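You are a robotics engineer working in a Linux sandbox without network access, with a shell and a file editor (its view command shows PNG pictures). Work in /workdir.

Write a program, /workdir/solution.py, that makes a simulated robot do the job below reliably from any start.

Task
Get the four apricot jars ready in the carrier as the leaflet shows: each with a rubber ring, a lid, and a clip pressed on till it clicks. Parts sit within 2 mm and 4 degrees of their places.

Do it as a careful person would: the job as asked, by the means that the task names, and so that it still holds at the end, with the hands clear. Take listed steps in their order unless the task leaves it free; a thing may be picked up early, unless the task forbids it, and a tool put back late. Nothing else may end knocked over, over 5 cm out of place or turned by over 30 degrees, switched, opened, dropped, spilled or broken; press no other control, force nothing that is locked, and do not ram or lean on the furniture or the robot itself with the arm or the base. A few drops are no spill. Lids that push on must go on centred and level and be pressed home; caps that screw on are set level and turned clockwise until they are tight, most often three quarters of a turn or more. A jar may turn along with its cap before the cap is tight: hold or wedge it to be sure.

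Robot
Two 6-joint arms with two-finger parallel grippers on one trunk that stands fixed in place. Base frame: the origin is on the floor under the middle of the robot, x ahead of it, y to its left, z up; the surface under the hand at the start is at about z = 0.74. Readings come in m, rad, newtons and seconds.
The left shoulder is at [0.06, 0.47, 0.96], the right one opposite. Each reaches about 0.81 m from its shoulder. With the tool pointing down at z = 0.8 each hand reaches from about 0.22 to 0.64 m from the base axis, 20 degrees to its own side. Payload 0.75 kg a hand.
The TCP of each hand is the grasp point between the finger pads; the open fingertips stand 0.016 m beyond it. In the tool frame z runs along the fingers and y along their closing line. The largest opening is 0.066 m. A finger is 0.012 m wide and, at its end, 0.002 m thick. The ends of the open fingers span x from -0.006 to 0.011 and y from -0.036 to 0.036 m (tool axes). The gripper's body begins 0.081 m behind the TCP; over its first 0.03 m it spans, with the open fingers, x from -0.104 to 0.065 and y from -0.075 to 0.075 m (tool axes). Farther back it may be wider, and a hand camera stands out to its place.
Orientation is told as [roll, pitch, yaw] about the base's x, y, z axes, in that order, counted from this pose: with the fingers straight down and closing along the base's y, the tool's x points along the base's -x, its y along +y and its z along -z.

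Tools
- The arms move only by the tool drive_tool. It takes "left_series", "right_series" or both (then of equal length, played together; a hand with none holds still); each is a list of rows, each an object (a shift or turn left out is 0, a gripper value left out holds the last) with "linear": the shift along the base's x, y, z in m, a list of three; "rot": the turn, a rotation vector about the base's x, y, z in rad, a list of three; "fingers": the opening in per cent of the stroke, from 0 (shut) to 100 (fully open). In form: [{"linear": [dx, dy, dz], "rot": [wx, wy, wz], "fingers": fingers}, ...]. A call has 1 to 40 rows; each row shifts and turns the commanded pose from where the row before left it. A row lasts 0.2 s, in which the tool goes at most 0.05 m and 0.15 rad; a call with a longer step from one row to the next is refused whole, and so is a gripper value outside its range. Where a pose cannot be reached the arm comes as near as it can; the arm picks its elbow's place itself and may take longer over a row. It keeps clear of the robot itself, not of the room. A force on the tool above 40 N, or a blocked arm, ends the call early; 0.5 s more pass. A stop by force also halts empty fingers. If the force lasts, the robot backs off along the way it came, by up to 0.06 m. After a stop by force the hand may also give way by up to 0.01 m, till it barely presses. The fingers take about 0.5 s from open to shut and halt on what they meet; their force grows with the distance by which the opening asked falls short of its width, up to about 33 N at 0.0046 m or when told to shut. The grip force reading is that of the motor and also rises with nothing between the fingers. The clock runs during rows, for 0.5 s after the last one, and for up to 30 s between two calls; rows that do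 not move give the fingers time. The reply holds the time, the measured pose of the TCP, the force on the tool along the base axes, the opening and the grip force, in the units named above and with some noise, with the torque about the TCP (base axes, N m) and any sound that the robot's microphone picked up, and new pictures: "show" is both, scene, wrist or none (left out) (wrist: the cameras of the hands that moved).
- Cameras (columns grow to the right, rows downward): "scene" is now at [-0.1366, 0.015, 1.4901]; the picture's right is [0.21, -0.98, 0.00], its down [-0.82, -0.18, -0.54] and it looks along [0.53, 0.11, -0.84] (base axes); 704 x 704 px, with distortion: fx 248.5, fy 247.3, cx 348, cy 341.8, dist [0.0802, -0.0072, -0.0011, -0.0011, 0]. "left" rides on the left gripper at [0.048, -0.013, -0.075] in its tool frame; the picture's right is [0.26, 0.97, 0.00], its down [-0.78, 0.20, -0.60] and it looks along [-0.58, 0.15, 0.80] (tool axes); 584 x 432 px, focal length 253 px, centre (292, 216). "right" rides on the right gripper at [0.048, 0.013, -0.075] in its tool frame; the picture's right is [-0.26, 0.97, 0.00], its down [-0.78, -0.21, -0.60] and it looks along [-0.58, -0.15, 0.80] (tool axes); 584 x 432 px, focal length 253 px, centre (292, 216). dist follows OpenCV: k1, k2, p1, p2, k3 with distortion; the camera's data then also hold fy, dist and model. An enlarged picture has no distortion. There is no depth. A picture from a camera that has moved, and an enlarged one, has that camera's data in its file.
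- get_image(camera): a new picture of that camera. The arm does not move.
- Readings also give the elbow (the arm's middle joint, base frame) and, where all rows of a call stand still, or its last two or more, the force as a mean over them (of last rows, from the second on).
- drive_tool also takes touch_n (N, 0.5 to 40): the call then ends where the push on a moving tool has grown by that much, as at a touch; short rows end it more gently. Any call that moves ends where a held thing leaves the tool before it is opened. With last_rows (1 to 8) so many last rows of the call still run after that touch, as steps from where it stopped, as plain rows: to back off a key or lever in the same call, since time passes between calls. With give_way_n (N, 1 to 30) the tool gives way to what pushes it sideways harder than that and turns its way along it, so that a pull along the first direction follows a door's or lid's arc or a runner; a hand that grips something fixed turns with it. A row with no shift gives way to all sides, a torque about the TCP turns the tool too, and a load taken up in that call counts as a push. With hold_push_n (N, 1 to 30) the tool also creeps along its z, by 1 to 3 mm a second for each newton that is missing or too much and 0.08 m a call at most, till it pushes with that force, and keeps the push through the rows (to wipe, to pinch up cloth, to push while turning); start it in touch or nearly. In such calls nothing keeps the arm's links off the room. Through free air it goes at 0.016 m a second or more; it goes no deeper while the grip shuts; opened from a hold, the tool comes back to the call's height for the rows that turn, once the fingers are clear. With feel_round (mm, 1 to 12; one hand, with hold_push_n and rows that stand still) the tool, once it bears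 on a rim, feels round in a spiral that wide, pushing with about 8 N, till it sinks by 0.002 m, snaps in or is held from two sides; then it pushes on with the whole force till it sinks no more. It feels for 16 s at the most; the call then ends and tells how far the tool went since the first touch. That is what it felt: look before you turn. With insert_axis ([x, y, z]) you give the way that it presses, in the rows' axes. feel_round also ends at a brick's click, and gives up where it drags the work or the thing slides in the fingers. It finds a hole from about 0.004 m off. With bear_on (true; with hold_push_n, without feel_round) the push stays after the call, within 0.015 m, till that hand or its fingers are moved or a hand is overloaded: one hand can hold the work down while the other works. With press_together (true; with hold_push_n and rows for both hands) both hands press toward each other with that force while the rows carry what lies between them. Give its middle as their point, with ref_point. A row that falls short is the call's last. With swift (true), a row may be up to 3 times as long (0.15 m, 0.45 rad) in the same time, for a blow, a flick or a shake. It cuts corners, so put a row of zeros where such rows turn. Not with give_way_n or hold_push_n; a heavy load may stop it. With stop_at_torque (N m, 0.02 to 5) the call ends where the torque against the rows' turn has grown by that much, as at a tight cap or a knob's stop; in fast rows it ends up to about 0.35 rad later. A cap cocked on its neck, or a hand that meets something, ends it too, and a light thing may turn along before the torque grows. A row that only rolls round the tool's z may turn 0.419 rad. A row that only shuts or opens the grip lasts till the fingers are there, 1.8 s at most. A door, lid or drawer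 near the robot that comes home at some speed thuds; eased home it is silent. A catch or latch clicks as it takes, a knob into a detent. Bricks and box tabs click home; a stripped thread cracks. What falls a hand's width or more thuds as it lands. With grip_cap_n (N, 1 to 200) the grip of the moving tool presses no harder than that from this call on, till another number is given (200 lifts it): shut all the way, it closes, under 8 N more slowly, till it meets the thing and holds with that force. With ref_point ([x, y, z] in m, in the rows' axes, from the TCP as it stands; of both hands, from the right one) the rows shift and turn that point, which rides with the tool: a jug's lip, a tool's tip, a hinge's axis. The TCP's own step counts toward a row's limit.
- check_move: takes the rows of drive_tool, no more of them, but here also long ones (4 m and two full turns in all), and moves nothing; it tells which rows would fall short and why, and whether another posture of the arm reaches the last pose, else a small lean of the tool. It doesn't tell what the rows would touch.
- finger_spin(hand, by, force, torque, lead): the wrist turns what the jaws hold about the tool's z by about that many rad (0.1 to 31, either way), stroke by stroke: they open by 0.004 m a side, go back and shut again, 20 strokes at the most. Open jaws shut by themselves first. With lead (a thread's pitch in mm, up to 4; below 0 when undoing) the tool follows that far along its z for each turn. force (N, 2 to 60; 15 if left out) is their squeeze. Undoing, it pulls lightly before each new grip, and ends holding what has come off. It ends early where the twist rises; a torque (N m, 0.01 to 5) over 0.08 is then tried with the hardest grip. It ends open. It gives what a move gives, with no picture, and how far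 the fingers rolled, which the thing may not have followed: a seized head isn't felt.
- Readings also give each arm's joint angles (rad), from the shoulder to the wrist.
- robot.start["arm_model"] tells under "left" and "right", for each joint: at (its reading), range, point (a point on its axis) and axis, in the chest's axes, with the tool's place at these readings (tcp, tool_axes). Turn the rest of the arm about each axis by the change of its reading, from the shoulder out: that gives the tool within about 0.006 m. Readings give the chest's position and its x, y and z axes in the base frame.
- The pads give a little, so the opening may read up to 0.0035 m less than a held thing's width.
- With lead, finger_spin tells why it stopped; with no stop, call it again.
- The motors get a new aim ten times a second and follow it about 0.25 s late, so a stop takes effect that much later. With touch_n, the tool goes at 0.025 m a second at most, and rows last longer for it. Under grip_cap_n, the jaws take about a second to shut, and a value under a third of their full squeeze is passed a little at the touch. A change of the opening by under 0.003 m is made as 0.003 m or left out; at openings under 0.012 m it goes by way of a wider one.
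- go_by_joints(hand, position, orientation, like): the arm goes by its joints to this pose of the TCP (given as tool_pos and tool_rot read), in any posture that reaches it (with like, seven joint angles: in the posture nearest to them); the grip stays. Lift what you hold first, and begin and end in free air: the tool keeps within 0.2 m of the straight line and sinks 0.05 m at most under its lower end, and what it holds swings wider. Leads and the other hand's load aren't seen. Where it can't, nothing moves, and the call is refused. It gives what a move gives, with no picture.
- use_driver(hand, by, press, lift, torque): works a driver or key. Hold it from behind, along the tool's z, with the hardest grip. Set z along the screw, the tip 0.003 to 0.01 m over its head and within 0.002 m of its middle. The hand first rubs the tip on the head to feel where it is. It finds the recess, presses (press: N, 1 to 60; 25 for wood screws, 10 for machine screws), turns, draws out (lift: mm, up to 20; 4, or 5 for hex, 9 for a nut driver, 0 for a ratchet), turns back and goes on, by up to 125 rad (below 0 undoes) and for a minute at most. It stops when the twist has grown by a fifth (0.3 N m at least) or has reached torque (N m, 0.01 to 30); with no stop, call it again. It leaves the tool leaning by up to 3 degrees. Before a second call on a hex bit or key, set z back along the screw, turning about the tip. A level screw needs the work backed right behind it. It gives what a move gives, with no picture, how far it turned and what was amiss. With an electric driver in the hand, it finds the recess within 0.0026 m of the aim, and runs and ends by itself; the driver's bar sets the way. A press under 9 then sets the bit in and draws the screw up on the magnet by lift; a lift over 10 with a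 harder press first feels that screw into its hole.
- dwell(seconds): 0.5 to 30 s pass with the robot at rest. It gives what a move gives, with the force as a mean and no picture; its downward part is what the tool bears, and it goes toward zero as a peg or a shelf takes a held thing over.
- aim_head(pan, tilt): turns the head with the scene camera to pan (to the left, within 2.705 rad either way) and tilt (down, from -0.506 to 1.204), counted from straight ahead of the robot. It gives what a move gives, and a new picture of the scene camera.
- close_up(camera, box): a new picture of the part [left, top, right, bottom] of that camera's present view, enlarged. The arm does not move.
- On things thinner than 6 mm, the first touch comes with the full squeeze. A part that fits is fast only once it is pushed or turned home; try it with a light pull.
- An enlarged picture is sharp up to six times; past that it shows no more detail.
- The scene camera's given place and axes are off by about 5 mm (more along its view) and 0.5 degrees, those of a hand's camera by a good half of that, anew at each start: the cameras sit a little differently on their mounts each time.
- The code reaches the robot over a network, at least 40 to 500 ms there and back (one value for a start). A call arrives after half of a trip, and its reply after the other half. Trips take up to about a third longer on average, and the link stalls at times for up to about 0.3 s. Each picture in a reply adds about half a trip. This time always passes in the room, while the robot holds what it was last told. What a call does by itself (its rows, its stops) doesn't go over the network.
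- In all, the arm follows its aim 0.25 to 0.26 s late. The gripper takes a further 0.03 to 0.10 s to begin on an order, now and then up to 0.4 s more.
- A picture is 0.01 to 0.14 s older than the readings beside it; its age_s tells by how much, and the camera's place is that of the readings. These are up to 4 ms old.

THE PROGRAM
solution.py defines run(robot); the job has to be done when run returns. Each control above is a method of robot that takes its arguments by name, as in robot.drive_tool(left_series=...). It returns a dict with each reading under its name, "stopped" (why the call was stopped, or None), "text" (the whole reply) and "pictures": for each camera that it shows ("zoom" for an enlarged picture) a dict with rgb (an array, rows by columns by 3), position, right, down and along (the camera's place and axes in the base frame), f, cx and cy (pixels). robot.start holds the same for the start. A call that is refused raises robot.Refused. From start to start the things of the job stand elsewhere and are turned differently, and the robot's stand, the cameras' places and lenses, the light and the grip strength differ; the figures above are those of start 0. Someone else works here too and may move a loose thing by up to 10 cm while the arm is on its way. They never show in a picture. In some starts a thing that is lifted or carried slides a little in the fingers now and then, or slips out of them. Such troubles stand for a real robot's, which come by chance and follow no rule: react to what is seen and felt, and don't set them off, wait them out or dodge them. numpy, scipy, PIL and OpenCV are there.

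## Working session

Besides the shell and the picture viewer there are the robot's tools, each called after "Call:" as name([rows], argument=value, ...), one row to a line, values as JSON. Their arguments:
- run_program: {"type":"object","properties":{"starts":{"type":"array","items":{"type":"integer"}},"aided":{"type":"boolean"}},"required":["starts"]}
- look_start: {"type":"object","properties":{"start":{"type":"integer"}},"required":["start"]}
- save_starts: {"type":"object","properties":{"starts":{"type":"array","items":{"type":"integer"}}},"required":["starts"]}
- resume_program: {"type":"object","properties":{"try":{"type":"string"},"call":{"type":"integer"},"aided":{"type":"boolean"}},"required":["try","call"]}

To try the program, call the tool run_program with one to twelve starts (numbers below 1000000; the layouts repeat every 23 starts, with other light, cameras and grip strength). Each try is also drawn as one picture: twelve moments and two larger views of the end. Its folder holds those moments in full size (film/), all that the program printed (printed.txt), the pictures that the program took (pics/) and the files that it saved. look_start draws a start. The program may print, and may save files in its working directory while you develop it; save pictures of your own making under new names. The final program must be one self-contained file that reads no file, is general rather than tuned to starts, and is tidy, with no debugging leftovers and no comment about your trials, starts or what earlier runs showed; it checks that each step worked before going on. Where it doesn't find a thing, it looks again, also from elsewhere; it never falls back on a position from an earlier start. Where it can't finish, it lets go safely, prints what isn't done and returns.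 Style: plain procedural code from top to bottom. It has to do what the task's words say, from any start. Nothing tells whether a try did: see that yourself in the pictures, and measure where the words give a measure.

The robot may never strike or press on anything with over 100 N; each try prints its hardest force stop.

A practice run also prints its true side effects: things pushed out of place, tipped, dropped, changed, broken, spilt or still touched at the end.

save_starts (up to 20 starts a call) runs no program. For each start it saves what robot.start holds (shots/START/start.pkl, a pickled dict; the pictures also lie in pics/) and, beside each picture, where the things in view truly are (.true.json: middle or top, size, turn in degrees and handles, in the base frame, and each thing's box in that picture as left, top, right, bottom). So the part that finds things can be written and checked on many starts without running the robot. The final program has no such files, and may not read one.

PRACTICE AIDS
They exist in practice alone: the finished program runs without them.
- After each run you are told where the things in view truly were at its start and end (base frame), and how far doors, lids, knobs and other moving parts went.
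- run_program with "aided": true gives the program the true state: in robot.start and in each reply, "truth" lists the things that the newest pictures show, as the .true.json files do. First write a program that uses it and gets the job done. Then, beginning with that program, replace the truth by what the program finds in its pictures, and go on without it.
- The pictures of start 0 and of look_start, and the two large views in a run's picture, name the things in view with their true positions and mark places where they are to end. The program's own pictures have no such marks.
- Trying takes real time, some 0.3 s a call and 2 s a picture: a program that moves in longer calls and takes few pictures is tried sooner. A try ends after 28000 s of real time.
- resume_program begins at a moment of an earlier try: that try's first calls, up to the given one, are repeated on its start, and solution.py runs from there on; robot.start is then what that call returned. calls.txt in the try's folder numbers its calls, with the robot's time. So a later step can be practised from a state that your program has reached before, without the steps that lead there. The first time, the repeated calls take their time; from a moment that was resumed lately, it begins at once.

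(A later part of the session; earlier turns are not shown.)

Call:
run_program(starts=[116,117,118,119,120,121,122,123,124,125,126,127])

```text
start 116: the program ran to its end; ended at 2577 s after 1120 calls; force stops 1, the hardest at 40 N; side effects: none; picture: runs/048_start116/film.png
truly, at the start (base frame, m): jar carrier middle [0.54, -0.025, 0.764], turned -90.0 degrees; apricot jar middle [0.768, 0.247, 0.768], turned -98.0 degrees; rubber ring middle [0.645, -0.19, 0.761], turned -90.0 degrees; tin lid middle [0.656, -0.366, 0.754], turned 5.0 degrees; apricot jar middle [0.546, 0.191, 0.798], turned -89.0 degrees; rubber ring middle [0.645, -0.265, 0.761], turned -90.0 degrees; tin lid middle [0.573, -0.355, 0.754], turned -90.0 degrees; apricot jar middle [0.653, 0.353, 0.798], turned -47.0 degrees; rubber ring middle [0.573, -0.19, 0.761], turned -90.0 degrees; tin lid middle [0.478, -0.388, 0.754], turned 75.0 degrees; apricot jar middle [0.522, 0.285, 0.798], turned -136.0 degrees; rubber ring middle [0.573, -0.265, 0.761], turned -90.0 degrees; tin lid middle [0.477, -0.241, 0.754], turned -12.0 degrees; spring clip middle [0.455, 0.135, 0.767], turned -90.0 degrees; spring clip middle [0.405, 0.31, 0.746], turned -84.0 degrees; spring clip middle [0.455, 0.285, 0.767], turned -90.0 degrees
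truly, at the end (base frame, m): jar carrier middle [0.541, -0.025, 0.764], turned -90.0 degrees; apricot jar middle [0.496, 0.019, 0.806], turned -77.0 degrees; rubber ring middle [0.496, 0.019, 0.847], turned -29.0 degrees; tin lid middle [0.586, -0.07, 0.854], turned 61.0 degrees; apricot jar middle [0.585, 0.021, 0.806], turned -134.0 degrees; rubber ring middle [0.496, -0.07, 0.847], turned 14.0 degrees; tin lid middle [0.586, 0.02, 0.854], turned 30.0 degrees; apricot jar middle [0.496, -0.07, 0.806], turned -156.0 degrees; rubber ring middle [0.585, 0.02, 0.847], turned -120.0 degrees; tin lid middle [0.496, 0.019, 0.854], turned -150.0 degrees; apricot jar middle [0.585, -0.07, 0.806], turned 106.0 degrees; rubber ring middle [0.585, -0.07, 0.847], turned -154.0 degrees; tin lid middle [0.496, -0.07, 0.854], turned -128.0 degrees; spring clip middle [0.585, 0.021, 0.854], turned -90.0 degrees; spring clip middle [0.585, -0.07, 0.854], turned 91.0 degrees; spring clip middle [0.496, -0.07, 0.854], turned 90.0 degrees
Setback: stopped in row 7 (right hand): the force on the tool passed its limit at 40 N (the readings are from after the stop); the commanded pose is now the measured one
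All four jars are ready in the carrier.

start 117: the program ran to its end; ended at 2161 s after 975 calls; force stops 0; side effects: none; picture: runs/048_start117/film.png
truly, at the start (base frame, m): jar carrier middle [0.54, 0.075, 0.764], turned -90.0 degrees; apricot jar middle [0.606, 0.537, 0.768], turned 1.0 degrees; rubber ring middle [0.645, -0.09, 0.761], turned -90.0 degrees; tin lid middle [0.678, -0.259, 0.754], turned -23.0 degrees; apricot jar middle [0.615, 0.365, 0.798], turned -90.0 degrees; rubber ring middle [0.645, -0.165, 0.761], turned -90.0 degrees; tin lid middle [0.57, -0.278, 0.754], turned -1.0 degrees; apricot jar middle [0.772, 0.344, 0.768], turned -96.0 degrees; rubber ring middle [0.573, -0.09, 0.761], turned -90.0 degrees; tin lid middle [0.485, -0.271, 0.754], turned -109.0 degrees; apricot jar middle [0.525, 0.365, 0.798], turned -90.0 degrees; rubber ring middle [0.573, -0.165, 0.761], turned -90.0 degrees; tin lid middle [0.428, -0.168, 0.754], turned -120.0 degrees; spring clip middle [0.599, 0.288, 0.755], turned 13.0 degrees; spring clip middle [0.455, 0.31, 0.767], turned -90.0 degrees; spring clip middle [0.397, 0.385, 0.752], turned -18.0 degrees
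truly, at the end (base frame, m): jar carrier middle [0.54, 0.075, 0.764], turned -90.0 degrees; apricot jar middle [0.496, 0.03, 0.806], turned -155.0 degrees; tin lid middle [0.495, 0.12, 0.854], turned 37.0 degrees; apricot jar middle [0.585, 0.12, 0.806], turned -1.0 degrees; tin lid middle [0.585, 0.12, 0.854], turned -17.0 degrees; apricot jar middle [0.495, 0.12, 0.806], turned -101.0 degrees; tin lid middle [0.496, 0.03, 0.854], turned 162.0 degrees; apricot jar middle [0.585, 0.031, 0.806], turned 121.0 degrees; tin lid middle [0.585, 0.031, 0.854], turned 133.0 degrees; spring clip middle [0.496, 0.03, 0.854], turned 90.0 degrees; spring clip middle [0.585, 0.12, 0.854], turned 89.0 degrees; spring clip middle [0.585, 0.031, 0.854], turned 91.0 degrees; spring clip middle [0.495, 0.12, 0.854], turned 90.0 degrees
Setback: the left hand does not come free
All four jars are ready in the carrier.

start 118: the program ran to its end; ended at 2144 s after 886 calls; force stops 0; side effects: none; picture: runs/048_start118/film.png
truly, at the start (base frame, m): jar carrier middle [0.54, 0.025, 0.764], turned -90.0 degrees; apricot jar middle [0.614, 0.271, 0.798], turned 31.0 degrees; rubber ring middle [0.645, -0.14, 0.761], turned -90.0 degrees; tin lid middle [0.698, -0.31, 0.752], turned 109.0 degrees; apricot jar middle [0.644, 0.359, 0.798], turned 103.0 degrees; rubber ring middle [0.645, -0.215, 0.761], turned -90.0 degrees; tin lid middle [0.416, -0.2, 0.752], turned 23.0 degrees; apricot jar middle [0.525, 0.225, 0.798], turned -90.0 degrees; rubber ring middle [0.573, -0.14, 0.761], turned -90.0 degrees; tin lid middle [0.555, -0.313, 0.754], turned 61.0 degrees; apricot jar middle [0.513, 0.479, 0.768], turned 3.0 degrees; rubber ring middle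 [0.573, -0.215, 0.761], turned -90.0 degrees; tin lid middle [0.497, -0.225, 0.754], turned -90.0 degrees; spring clip middle [0.455, 0.185, 0.767], turned -90.0 degrees; spring clip middle [0.402, 0.31, 0.751], turned -23.0 degrees; spring clip middle [0.426, 0.375, 0.755], turned 25.0 degrees
truly, at the end (base frame, m): jar carrier middle [0.54, 0.025, 0.764], turned -90.0 degrees; apricot jar middle [0.495, -0.021, 0.806], turned 63.0 degrees; rubber ring middle [0.495, 0.071, 0.847], turned -106.0 degrees; tin lid middle [0.585, 0.07, 0.854], turned 171.0 degrees; apricot jar middle [0.585, 0.07, 0.806], turned 118.0 degrees; rubber ring middle [0.585, 0.07, 0.847], turned -113.0 degrees; tin lid middle [0.585, -0.019, 0.854], turned -130.0 degrees; apricot jar middle [0.585, -0.019, 0.806], turned 94.0 degrees; rubber ring middle [0.585, -0.019, 0.847], turned -44.0 degrees; tin lid middle [0.496, 0.071, 0.854], turned -165.0 degrees; apricot jar middle [0.495, 0.071, 0.806], turned -124.0 degrees; rubber ring middle [0.495, -0.02, 0.847], turned -162.0 degrees; tin lid middle [0.495, -0.02, 0.854], turned 18.0 degrees; spring clip middle [0.495, 0.071, 0.854], turned -91.0 degrees; spring clip middle [0.495, -0.021, 0.854], turned 92.0 degrees; spring clip middle [0.585, 0.07, 0.854], turned 90.0 degrees
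All four jars are ready in the carrier.

start 119: the program ran to its end; ended at 2268 s after 969 calls; force stops 0; side effects: none; picture: runs/048_start119/film.png
truly, at the start (base frame, m): jar carrier middle [0.54, -0.025, 0.764], turned -90.0 degrees; apricot jar middle [0.615, 0.207, 0.798], turned -118.0 degrees; rubber ring middle [0.645, -0.19, 0.761], turned -90.0 degrees; tin lid middle [0.614, -0.338, 0.754], turned 175.0 degrees; apricot jar middle [0.762, 0.301, 0.768], turned 90.0 degrees; rubber ring middle [0.645, -0.265, 0.761], turned -90.0 degrees; tin lid middle [0.409, -0.302, 0.751], turned 73.0 degrees; apricot jar middle [0.525, 0.175, 0.798], turned -90.0 degrees; rubber ring middle [0.573, -0.19, 0.761], turned -90.0 degrees; tin lid middle [0.497, -0.355, 0.754], turned -90.0 degrees; apricot jar middle [0.52, 0.301, 0.798], turned 52.0 degrees; rubber ring middle [0.573, -0.265, 0.761], turned -90.0 degrees; tin lid middle [0.497, -0.275, 0.754], turned -90.0 degrees; spring clip middle [0.455, 0.135, 0.767], turned -90.0 degrees; spring clip middle [0.354, 0.222, 0.746], turned -89.0 degrees; spring clip middle [0.431, 0.323, 0.755], turned 28.0 degrees
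truly, at the end (base frame, m): jar carrier middle [0.54, -0.025, 0.764], turned -90.0 degrees; apricot jar middle [0.585, 0.021, 0.806], turned -74.0 degrees; tin lid middle [0.585, -0.07, 0.854], turned -111.0 degrees; apricot jar middle [0.495, 0.02, 0.806], turned -77.0 degrees; tin lid middle [0.495, -0.069, 0.854], turned -105.0 degrees; apricot jar middle [0.495, -0.069, 0.806], turned -30.0 degrees; tin lid middle [0.585, 0.021, 0.854], turned 58.0 degrees; apricot jar middle [0.585, -0.07, 0.806], turned -54.0 degrees; tin lid middle [0.495, 0.02, 0.854], turned -14.0 degrees; spring clip middle [0.495, 0.02, 0.854], turned -90.0 degrees; spring clip middle [0.495, -0.069, 0.854], turned 91.0 degrees; spring clip middle [0.585, 0.021, 0.854], turned 90.0 degrees; spring clip middle [0.585, -0.07, 0.854], turned -90.0 degrees
All four jars are ready in the carrier.

start 120: the program ran to its end; ended at 2595 s after 1044 calls; force stops 0; side effects: none; picture: runs/048_start120/film.png
truly, at the start (base frame, m): jar carrier middle [0.54, 0.025, 0.764], turned -90.0 degrees; apricot jar middle [0.676, 0.302, 0.798], turned 141.0 degrees; rubber ring middle [0.645, -0.14, 0.761], turned -90.0 degrees; tin lid middle [0.668, -0.293, 0.754], turned -115.0 degrees; apricot jar middle [0.559, 0.319, 0.798], turned 167.0 degrees; rubber ring middle [0.645, -0.215, 0.761], turned -90.0 degrees; tin lid middle [0.573, -0.305, 0.754], turned -90.0 degrees; apricot jar middle [0.525, 0.225, 0.798], turned -90.0 degrees; rubber ring middle [0.573, -0.14, 0.761], turned -90.0 degrees; tin lid middle [0.497, -0.305, 0.754], turned -90.0 degrees; apricot jar middle [0.639, 0.486, 0.769], turned 177.0 degrees; rubber ring middle [0.573, -0.215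, 0.761], turned -90.0 degrees; tin lid middle [0.419, -0.207, 0.753], turned 116.0 degrees; spring clip middle [0.454, 0.234, 0.755], turned 32.0 degrees; spring clip middle [0.305, 0.216, 0.746], turned -168.0 degrees; spring clip middle [0.474, 0.346, 0.755], turned 99.0 degrees
truly, at the end (base frame, m): jar carrier middle [0.54, 0.025, 0.764], turned -90.0 degrees; apricot jar middle [0.495, -0.019, 0.806], turned 96.0 degrees; rubber ring middle [0.495, 0.071, 0.847], turned -71.0 degrees; tin lid middle [0.298, -0.029, 0.745], turned 171.0 degrees; apricot jar middle [0.585, 0.07, 0.806], turned -162.0 degrees; tin lid middle [0.495, -0.02, 0.854], turned -18.0 degrees; apricot jar middle [0.584, -0.02, 0.806], turned 135.0 degrees; tin lid middle [0.585, 0.07, 0.854], turned -133.0 degrees; apricot jar middle [0.495, 0.071, 0.806], turned 97.0 degrees; tin lid middle [0.585, -0.019, 0.854], turned -33.0 degrees; spring clip middle [0.585, 0.07, 0.854], turned 90.0 degrees; spring clip middle [0.495, -0.019, 0.854], turned 90.0 degrees; spring clip middle [0.495, 0.071, 0.854], turned 90.0 degrees; spring clip middle [0.584, -0.02, 0.854], turned -90.0 degrees
All four jars are ready in the carrier.

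start 121: the program ran to its end; ended at 2080 s after 891 calls; force stops 0; side effects: none; picture: runs/048_start121/film.png
truly, at the start (base frame, m): jar carrier middle [0.54, 0.025, 0.764], turned -90.0 degrees; apricot jar middle [0.612, 0.236, 0.798], turned -2.0 degrees; rubber ring middle [0.645, -0.14, 0.761], turned -90.0 degrees; tin lid middle [0.691, -0.298, 0.753], turned -84.0 degrees; apricot jar middle [0.657, 0.36, 0.798], turned 112.0 degrees; rubber ring middle [0.645, -0.215, 0.761], turned -90.0 degrees; tin lid middle [0.573, -0.305, 0.754], turned -90.0 degrees; apricot jar middle [0.525, 0.225, 0.798], turned -90.0 degrees; rubber ring middle [0.573, -0.14, 0.761], turned -90.0 degrees; tin lid middle [0.497, -0.305, 0.754], turned -90.0 degrees; apricot jar middle [0.553, 0.348, 0.798], turned -104.0 degrees; rubber ring middle [0.573, -0.215, 0.761], turned -90.0 degrees; tin lid middle [0.44, -0.212, 0.754], turned -81.0 degrees; spring clip middle [0.455, 0.185, 0.767], turned -90.0 degrees; spring clip middle [0.455, 0.26, 0.767], turned -90.0 degrees; spring clip middle [0.487, 0.388, 0.755], turned -72.0 degrees
truly, at the end (base frame, m): jar carrier middle [0.54, 0.025, 0.764], turned -90.0 degrees; apricot jar middle [0.495, -0.021, 0.806], turned -92.0 degrees; tin lid middle [0.586, -0.02, 0.854], turned -53.0 degrees; apricot jar middle [0.586, -0.021, 0.806], turned 128.0 degrees; tin lid middle [0.495, -0.021, 0.854], turned -1.0 degrees; apricot jar middle [0.496, 0.071, 0.806], turned -150.0 degrees; tin lid middle [0.496, 0.071, 0.854], turned -122.0 degrees; apricot jar middle [0.586, 0.071, 0.806], turned -47.0 degrees; tin lid middle [0.586, 0.07, 0.854], turned 9.0 degrees; spring clip middle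 [0.496, 0.071, 0.854], turned -91.0 degrees; spring clip middle [0.586, 0.071, 0.854], turned 90.0 degrees; spring clip middle [0.495, -0.021, 0.854], turned 90.0 degrees; spring clip middle [0.586, -0.021, 0.854], turned 90.0 degrees
All four jars are ready in the carrier.

start 122: the program ran to its end; ended at 1907 s after 885 calls; force stops 0; side effects: none; picture: runs/048_start122/film.png
truly, at the start (base frame, m): jar carrier middle [0.54, 0.025, 0.764], turned -90.0 degrees; apricot jar middle [0.615, 0.225, 0.798], turned -90.0 degrees; rubber ring middle [0.645, -0.14, 0.761], turned -90.0 degrees; tin lid middle [0.645, -0.305, 0.754], turned -90.0 degrees; apricot jar middle [0.613, 0.392, 0.798], turned -176.0 degrees; rubber ring middle [0.645, -0.215, 0.761], turned -90.0 degrees; tin lid middle [0.573, -0.305, 0.754], turned -90.0 degrees; apricot jar middle [0.525, 0.225, 0.798], turned -90.0 degrees; rubber ring middle [0.573, -0.14, 0.761], turned -90.0 degrees; tin lid middle [0.497, -0.305, 0.754], turned -90.0 degrees; apricot jar middle [0.523, 0.48, 0.768], turned 2.0 degrees; rubber ring middle [0.573, -0.215, 0.761], turned -90.0 degrees; tin lid middle [0.415, -0.194, 0.752], turned -166.0 degrees; spring clip middle [0.455, 0.185, 0.767], turned -90.0 degrees; spring clip middle [0.464, 0.292, 0.755], turned 173.0 degrees; spring clip middle [0.421, 0.39, 0.753], turned -66.0 degrees
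truly, at the end (base frame, m): jar carrier middle [0.54, 0.025, 0.764], turned -90.0 degrees; apricot jar middle [0.496, -0.02, 0.806], turned -121.0 degrees; tin lid middle [0.496, -0.021, 0.854], turned -15.0 degrees; apricot jar middle [0.585, -0.021, 0.806], turned -6.0 degrees; tin lid middle [0.585, 0.07, 0.854], turned -1.0 degrees; apricot jar middle [0.585, 0.07, 0.806], turned -49.0 degrees; tin lid middle [0.496, 0.07, 0.854], turned -135.0 degrees; apricot jar middle [0.495, 0.071, 0.806], turned -80.0 degrees; tin lid middle [0.585, -0.021, 0.854], turned 42.0 degrees; spring clip middle [0.585, 0.07, 0.854], turned -90.0 degrees; spring clip middle [0.496, -0.02, 0.854], turned 90.0 degrees; spring clip middle [0.495, 0.071, 0.854], turned 90.0 degrees; spring clip middle [0.585, -0.021, 0.854], turned 89.0 degrees
All four jars are ready in the carrier.

start 123: the program ran to its end; ended at 2247 s after 1001 calls; force stops 0; side effects: none; picture: runs/048_start123/film.png
truly, at the start (base frame, m): jar carrier middle [0.54, 0.025, 0.764], turned -90.0 degrees; apricot jar middle [0.53, 0.314, 0.798], turned -62.0 degrees; rubber ring middle [0.645, -0.14, 0.761], turned -90.0 degrees; tin lid middle [0.645, -0.305, 0.754], turned -90.0 degrees; apricot jar middle [0.64, 0.225, 0.798], turned 49.0 degrees; rubber ring middle [0.645, -0.215, 0.761], turned -90.0 degrees; tin lid middle [0.573, -0.305, 0.754], turned -90.0 degrees; apricot jar middle [0.525, 0.225, 0.798], turned -90.0 degrees; rubber ring middle [0.573, -0.14, 0.761], turned -90.0 degrees; tin lid middle [0.497, -0.305, 0.754], turned -90.0 degrees; apricot jar middle [0.656, 0.477, 0.769], turned -5.0 degrees; rubber ring middle [0.573, -0.215, 0.761],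 turned -90.0 degrees; tin lid middle [0.473, -0.22, 0.754], turned -79.0 degrees; spring clip middle [0.552, 0.418, 0.752], turned 11.0 degrees; spring clip middle [0.395, 0.317, 0.755], turned -119.0 degrees; spring clip middle [0.407, 0.235, 0.753], turned 42.0 degrees
truly, at the end (base frame, m): jar carrier middle [0.54, 0.025, 0.764], turned -90.0 degrees; apricot jar middle [0.585, -0.02, 0.806], turned -48.0 degrees; tin lid middle [0.495, 0.071, 0.854], turned -30.0 degrees; apricot jar middle [0.495, -0.019, 0.806], turned -40.0 degrees; tin lid middle [0.585, -0.02, 0.854], turned -14.0 degrees; apricot jar middle [0.586, 0.07, 0.806], turned -145.0 degrees; tin lid middle [0.586, 0.07, 0.854], turned -134.0 degrees; apricot jar middle [0.495, 0.07, 0.806], turned -55.0 degrees; tin lid middle [0.496, -0.02, 0.854], turned -138.0 degrees; spring clip middle [0.586, 0.07, 0.854], turned 90.0 degrees; spring clip middle [0.495, 0.07, 0.854], turned 90.0 degrees; spring clip middle [0.495, -0.019, 0.854], turned 90.0 degrees; spring clip middle [0.585, -0.02, 0.854], turned 90.0 degrees
All four jars are ready in the carrier.

start 124: the program ran to its end; ended at 2467 s after 979 calls; force stops 0; side effects: none; picture: runs/048_start124/film.png
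truly, at the start (base frame, m): jar carrier middle [0.54, 0.125, 0.764], turned -90.0 degrees; apricot jar middle [0.615, 0.325, 0.798], turned -90.0 degrees; rubber ring middle [0.645, -0.04, 0.761], turned -90.0 degrees; tin lid middle [0.645, -0.205, 0.754], turned -90.0 degrees; apricot jar middle [0.681, 0.474, 0.798], turned 107.0 degrees; rubber ring middle [0.645, -0.115, 0.761], turned -90.0 degrees; tin lid middle [0.573, -0.205, 0.754], turned -90.0 degrees; apricot jar middle [0.525, 0.325, 0.798], turned -90.0 degrees; rubber ring middle [0.573, -0.04, 0.761], turned -90.0 degrees; tin lid middle [0.497, -0.205, 0.754], turned -90.0 degrees; apricot jar middle [0.532, 0.501, 0.798], turned 97.0 degrees; rubber ring middle [0.573, -0.115, 0.761], turned -90.0 degrees; tin lid middle [0.411, -0.141, 0.751], turned -116.0 degrees; spring clip middle [0.408, 0.321, 0.752], turned -29.0 degrees; spring clip middle [0.401, 0.498, 0.746], turned -92.0 degrees; spring clip middle [0.466, 0.399, 0.755], turned -173.0 degrees
truly, at the end (base frame, m): jar carrier middle [0.54, 0.125, 0.764], turned -90.0 degrees; apricot jar middle [0.495, 0.08, 0.806], turned -87.0 degrees; tin lid middle [0.495, 0.17, 0.854], turned 16.0 degrees; apricot jar middle [0.495, 0.17, 0.806], turned 64.0 degrees; tin lid middle [0.495, 0.08, 0.854], turned 15.0 degrees; apricot jar middle [0.585, 0.08, 0.806], turned -30.0 degrees; tin lid middle [0.585, 0.17, 0.854], turned 36.0 degrees; apricot jar middle [0.585, 0.17, 0.806], turned 99.0 degrees; tin lid middle [0.585, 0.081, 0.854], turned -59.0 degrees; spring clip middle [0.495, 0.08, 0.854], turned 90.0 degrees; spring clip middle [0.495, 0.17, 0.854], turned 90.0 degrees; spring clip middle [0.585, 0.08, 0.854], turned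 90.0 degrees; spring clip middle [0.585, 0.17, 0.854], turned 90.0 degrees
Setback: the jar is not where it seemed to be
Setback: stopped in row 15 (left hand): the held thing left the tool; the commanded pose is now the measured one
All four jars are ready in the carrier.

start 125: the program ran to its end; ended at 2080 s after 1067 calls; force stops 0; side effects: none; picture: runs/048_start125/film.png
truly, at the start (base frame, m): jar carrier middle [0.54, 0.025, 0.764], turned -90.0 degrees; apricot jar middle [0.763, 0.336, 0.768], turned -90.0 degrees; rubber ring middle [0.645, -0.14, 0.761], turned -90.0 degrees; tin lid middle [0.687, -0.291, 0.754], turned 3.0 degrees; apricot jar middle [0.603, 0.313, 0.798], turned -164.0 degrees; rubber ring middle [0.645, -0.215, 0.761], turned -90.0 degrees; tin lid middle [0.608, -0.309, 0.754], turned 70.0 degrees; apricot jar middle [0.525, 0.225, 0.798], turned -90.0 degrees; rubber ring middle [0.573, -0.14, 0.761], turned -90.0 degrees; tin lid middle [0.497, -0.305, 0.754], turned -90.0 degrees; apricot jar middle [0.525, 0.315, 0.798], turned -90.0 degrees; rubber ring middle [0.573, -0.215, 0.761], turned -90.0 degrees; tin lid middle [0.415, -0.212, 0.752], turned -11.0 degrees; spring clip middle [0.455, 0.185, 0.767], turned -90.0 degrees; spring clip middle [0.398, 0.359, 0.746], turned -89.0 degrees; spring clip middle [0.485, 0.397, 0.755], turned 167.0 degrees
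truly, at the end (base frame, m): jar carrier middle [0.54, 0.025, 0.764], turned -90.0 degrees; apricot jar middle [0.495, 0.07, 0.806], turned -57.0 degrees; tin lid middle [0.586, -0.02, 0.854], turned 17.0 degrees; apricot jar middle [0.496, -0.02, 0.806], turned 136.0 degrees; tin lid middle [0.495, -0.021, 0.854], turned 115.0 degrees; apricot jar middle [0.586, -0.02, 0.806], turned 136.0 degrees; tin lid middle [0.495, 0.07, 0.854], turned -30.0 degrees; apricot jar middle [0.586, 0.07, 0.806], turned -61.0 degrees; tin lid middle [0.586, 0.07, 0.854], turned -132.0 degrees; spring clip middle [0.586, 0.07, 0.854], turned -90.0 degrees; spring clip middle [0.586, -0.02, 0.854], turned 91.0 degrees; spring clip middle [0.495, 0.07, 0.854], turned 90.0 degrees; spring clip middle [0.496, -0.02, 0.854], turned 90.0 degrees
Setback: the lid is not seen under the clip
All four jars are ready in the carrier.

start 126: the program ran to its end; ended at 1729 s after 837 calls; force stops 0; side effects: none; picture: runs/048_start126/film.png
truly, at the start (base frame, m): jar carrier middle [0.54, 0.025, 0.764], turned -90.0 degrees; apricot jar middle [0.771, 0.311, 0.768], turned -88.0 degrees; rubber ring middle [0.645, -0.14, 0.761], turned -90.0 degrees; tin lid middle [0.645, -0.305, 0.754], turned -90.0 degrees; apricot jar middle [0.654, 0.401, 0.798], turned -85.0 degrees; rubber ring middle [0.645, -0.215, 0.761], turned -90.0 degrees; tin lid middle [0.573, -0.305, 0.754], turned -90.0 degrees; apricot jar middle [0.57, 0.491, 0.768], turned -3.0 degrees; rubber ring middle [0.573, -0.14, 0.761], turned -90.0 degrees; tin lid middle [0.497, -0.305, 0.754], turned -90.0 degrees; apricot jar middle [0.525, 0.315, 0.798], turned -90.0 degrees; rubber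 ring middle [0.573, -0.215, 0.761], turned -90.0 degrees; tin lid middle [0.416, -0.21, 0.752], turned -115.0 degrees; spring clip middle [0.523, 0.237, 0.755], turned 111.0 degrees; spring clip middle [0.417, 0.393, 0.753], turned -14.0 degrees; spring clip middle [0.455, 0.335, 0.767], turned -90.0 degrees
truly, at the end (base frame, m): jar carrier middle [0.54, 0.025, 0.764], turned -90.0 degrees; apricot jar middle [0.496, 0.069, 0.806], turned -14.0 degrees; tin lid middle [0.496, 0.069, 0.854], turned 15.0 degrees; apricot jar middle [0.586, 0.069, 0.806], turned -161.0 degrees; tin lid middle [0.586, 0.069, 0.854], turned -10.0 degrees; apricot jar middle [0.496, -0.02, 0.806], turned -49.0 degrees; tin lid middle [0.495, -0.02, 0.854], turned 44.0 degrees; apricot jar middle [0.585, -0.02, 0.806], turned 165.0 degrees; tin lid middle [0.585, -0.02, 0.854], turned 95.0 degrees; spring clip middle [0.585, -0.02, 0.854], turned 90.0 degrees; spring clip middle [0.496, -0.02, 0.854], turned 90.0 degrees; spring clip middle [0.586, 0.069, 0.854], turned 89.0 degrees; spring clip middle [0.496, 0.069, 0.854], turned 90.0 degrees
All four jars are ready in the carrier.

start 127: the program did not end by itself; ended at 13 s after 12 calls; force stops 0; side effects: none; picture: runs/048_start127/film.png
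truly, at the start (base frame, m): jar carrier middle [0.54, 0.075, 0.764], turned -90.0 degrees; apricot jar middle [0.666, 0.343, 0.798], turned 99.0 degrees; rubber ring middle [0.645, -0.09, 0.761], turned -90.0 degrees; tin lid middle [0.645, -0.255, 0.754], turned -90.0 degrees; apricot jar middle [0.62, 0.431, 0.798], turned -123.0 degrees; rubber ring middle [0.645, -0.165, 0.761], turned -90.0 degrees; tin lid middle [0.573, -0.255, 0.754], turned -90.0 degrees; apricot jar middle [0.525, 0.275, 0.798], turned -90.0 degrees; rubber ring middle [0.573, -0.09, 0.761], turned -90.0 degrees; tin lid middle [0.497, -0.255, 0.754], turned -90.0 degrees; apricot jar middle [0.525, 0.365, 0.798], turned -90.0 degrees; rubber ring middle [0.573, -0.165, 0.761], turned -90.0 degrees; tin lid middle [0.497, -0.175, 0.754], turned -90.0 degrees; spring clip middle [0.552, 0.459, 0.754], turned -86.0 degrees; spring clip middle [0.4, 0.343, 0.751], turned -67.0 degrees; spring clip middle [0.492, 0.442, 0.755], turned 35.0 degrees
truly, at the end (base frame, m): jar carrier middle [0.54, 0.075, 0.764], turned -90.0 degrees; apricot jar middle [0.666, 0.343, 0.798], turned 99.0 degrees; rubber ring middle [0.645, -0.09, 0.761], turned -90.0 degrees; tin lid middle [0.645, -0.255, 0.754], turned -90.0 degrees; apricot jar middle [0.62, 0.431, 0.798], turned -123.0 degrees; rubber ring middle [0.645, -0.165, 0.761], turned -90.0 degrees; tin lid middle [0.573, -0.255, 0.754], turned -90.0 degrees; apricot jar middle [0.525, 0.275, 0.798], turned -90.0 degrees; rubber ring middle [0.573, -0.09, 0.761], turned -90.0 degrees; tin lid middle [0.497, -0.255, 0.754], turned -90.0 degrees; apricot jar middle [0.525, 0.365, 0.798], turned -90.0 degrees; rubber ring middle [0.573,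 -0.165, 0.761], turned -90.0 degrees; tin lid middle [0.497, -0.175, 0.754], turned -90.0 degrees; spring clip middle [0.552, 0.459, 0.754], turned -86.0 degrees; spring clip middle [0.4, 0.343, 0.751], turned -67.0 degrees; spring clip middle [0.492, 0.442, 0.755], turned 35.0 degrees
```

```bash
cd /workdir; ls runs/048_start127 runs/048_start127/pics; cat runs/048_start127/printed.txt; cat runs/048_start127/calls.txt | cut -c1-250; ls runs/048_start120 | head; cat runs/048_start120/printed.txt
```

```text
runs/048_start127:
calls.txt
film
film.png
pics
printed.txt
solution.py

runs/048_start127/pics:
000_left.json
000_left.png
000_right.json
000_right.png
000_scene.json
000_scene.png
006_scene.json
006_scene.png
007_zoom.json
007_zoom.png
008_zoom.json
008_zoom.png
009_zoom.json
009_zoom.png
010_zoom.json
010_zoom.png
011_zoom.json
011_zoom.png
012_zoom.json
012_zoom.png
013_zoom.json
013_zoom.png
1 0.9 s go_by_joints
2 4.8 s drive_tool
3 5.7 s go_by_joints
4 9.2 s drive_tool
5 10.3 s aim_head
6 10.7 s close_up
7 11.2 s close_up
8 11.5 s close_up
9 11.8 s close_up
10 12.2 s close_up
11 12.5 s close_up
12 12.8 s close_up
calls.txt
film
film.png
pics
printed.txt
solution.py
All four jars are ready in the carrier.
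```

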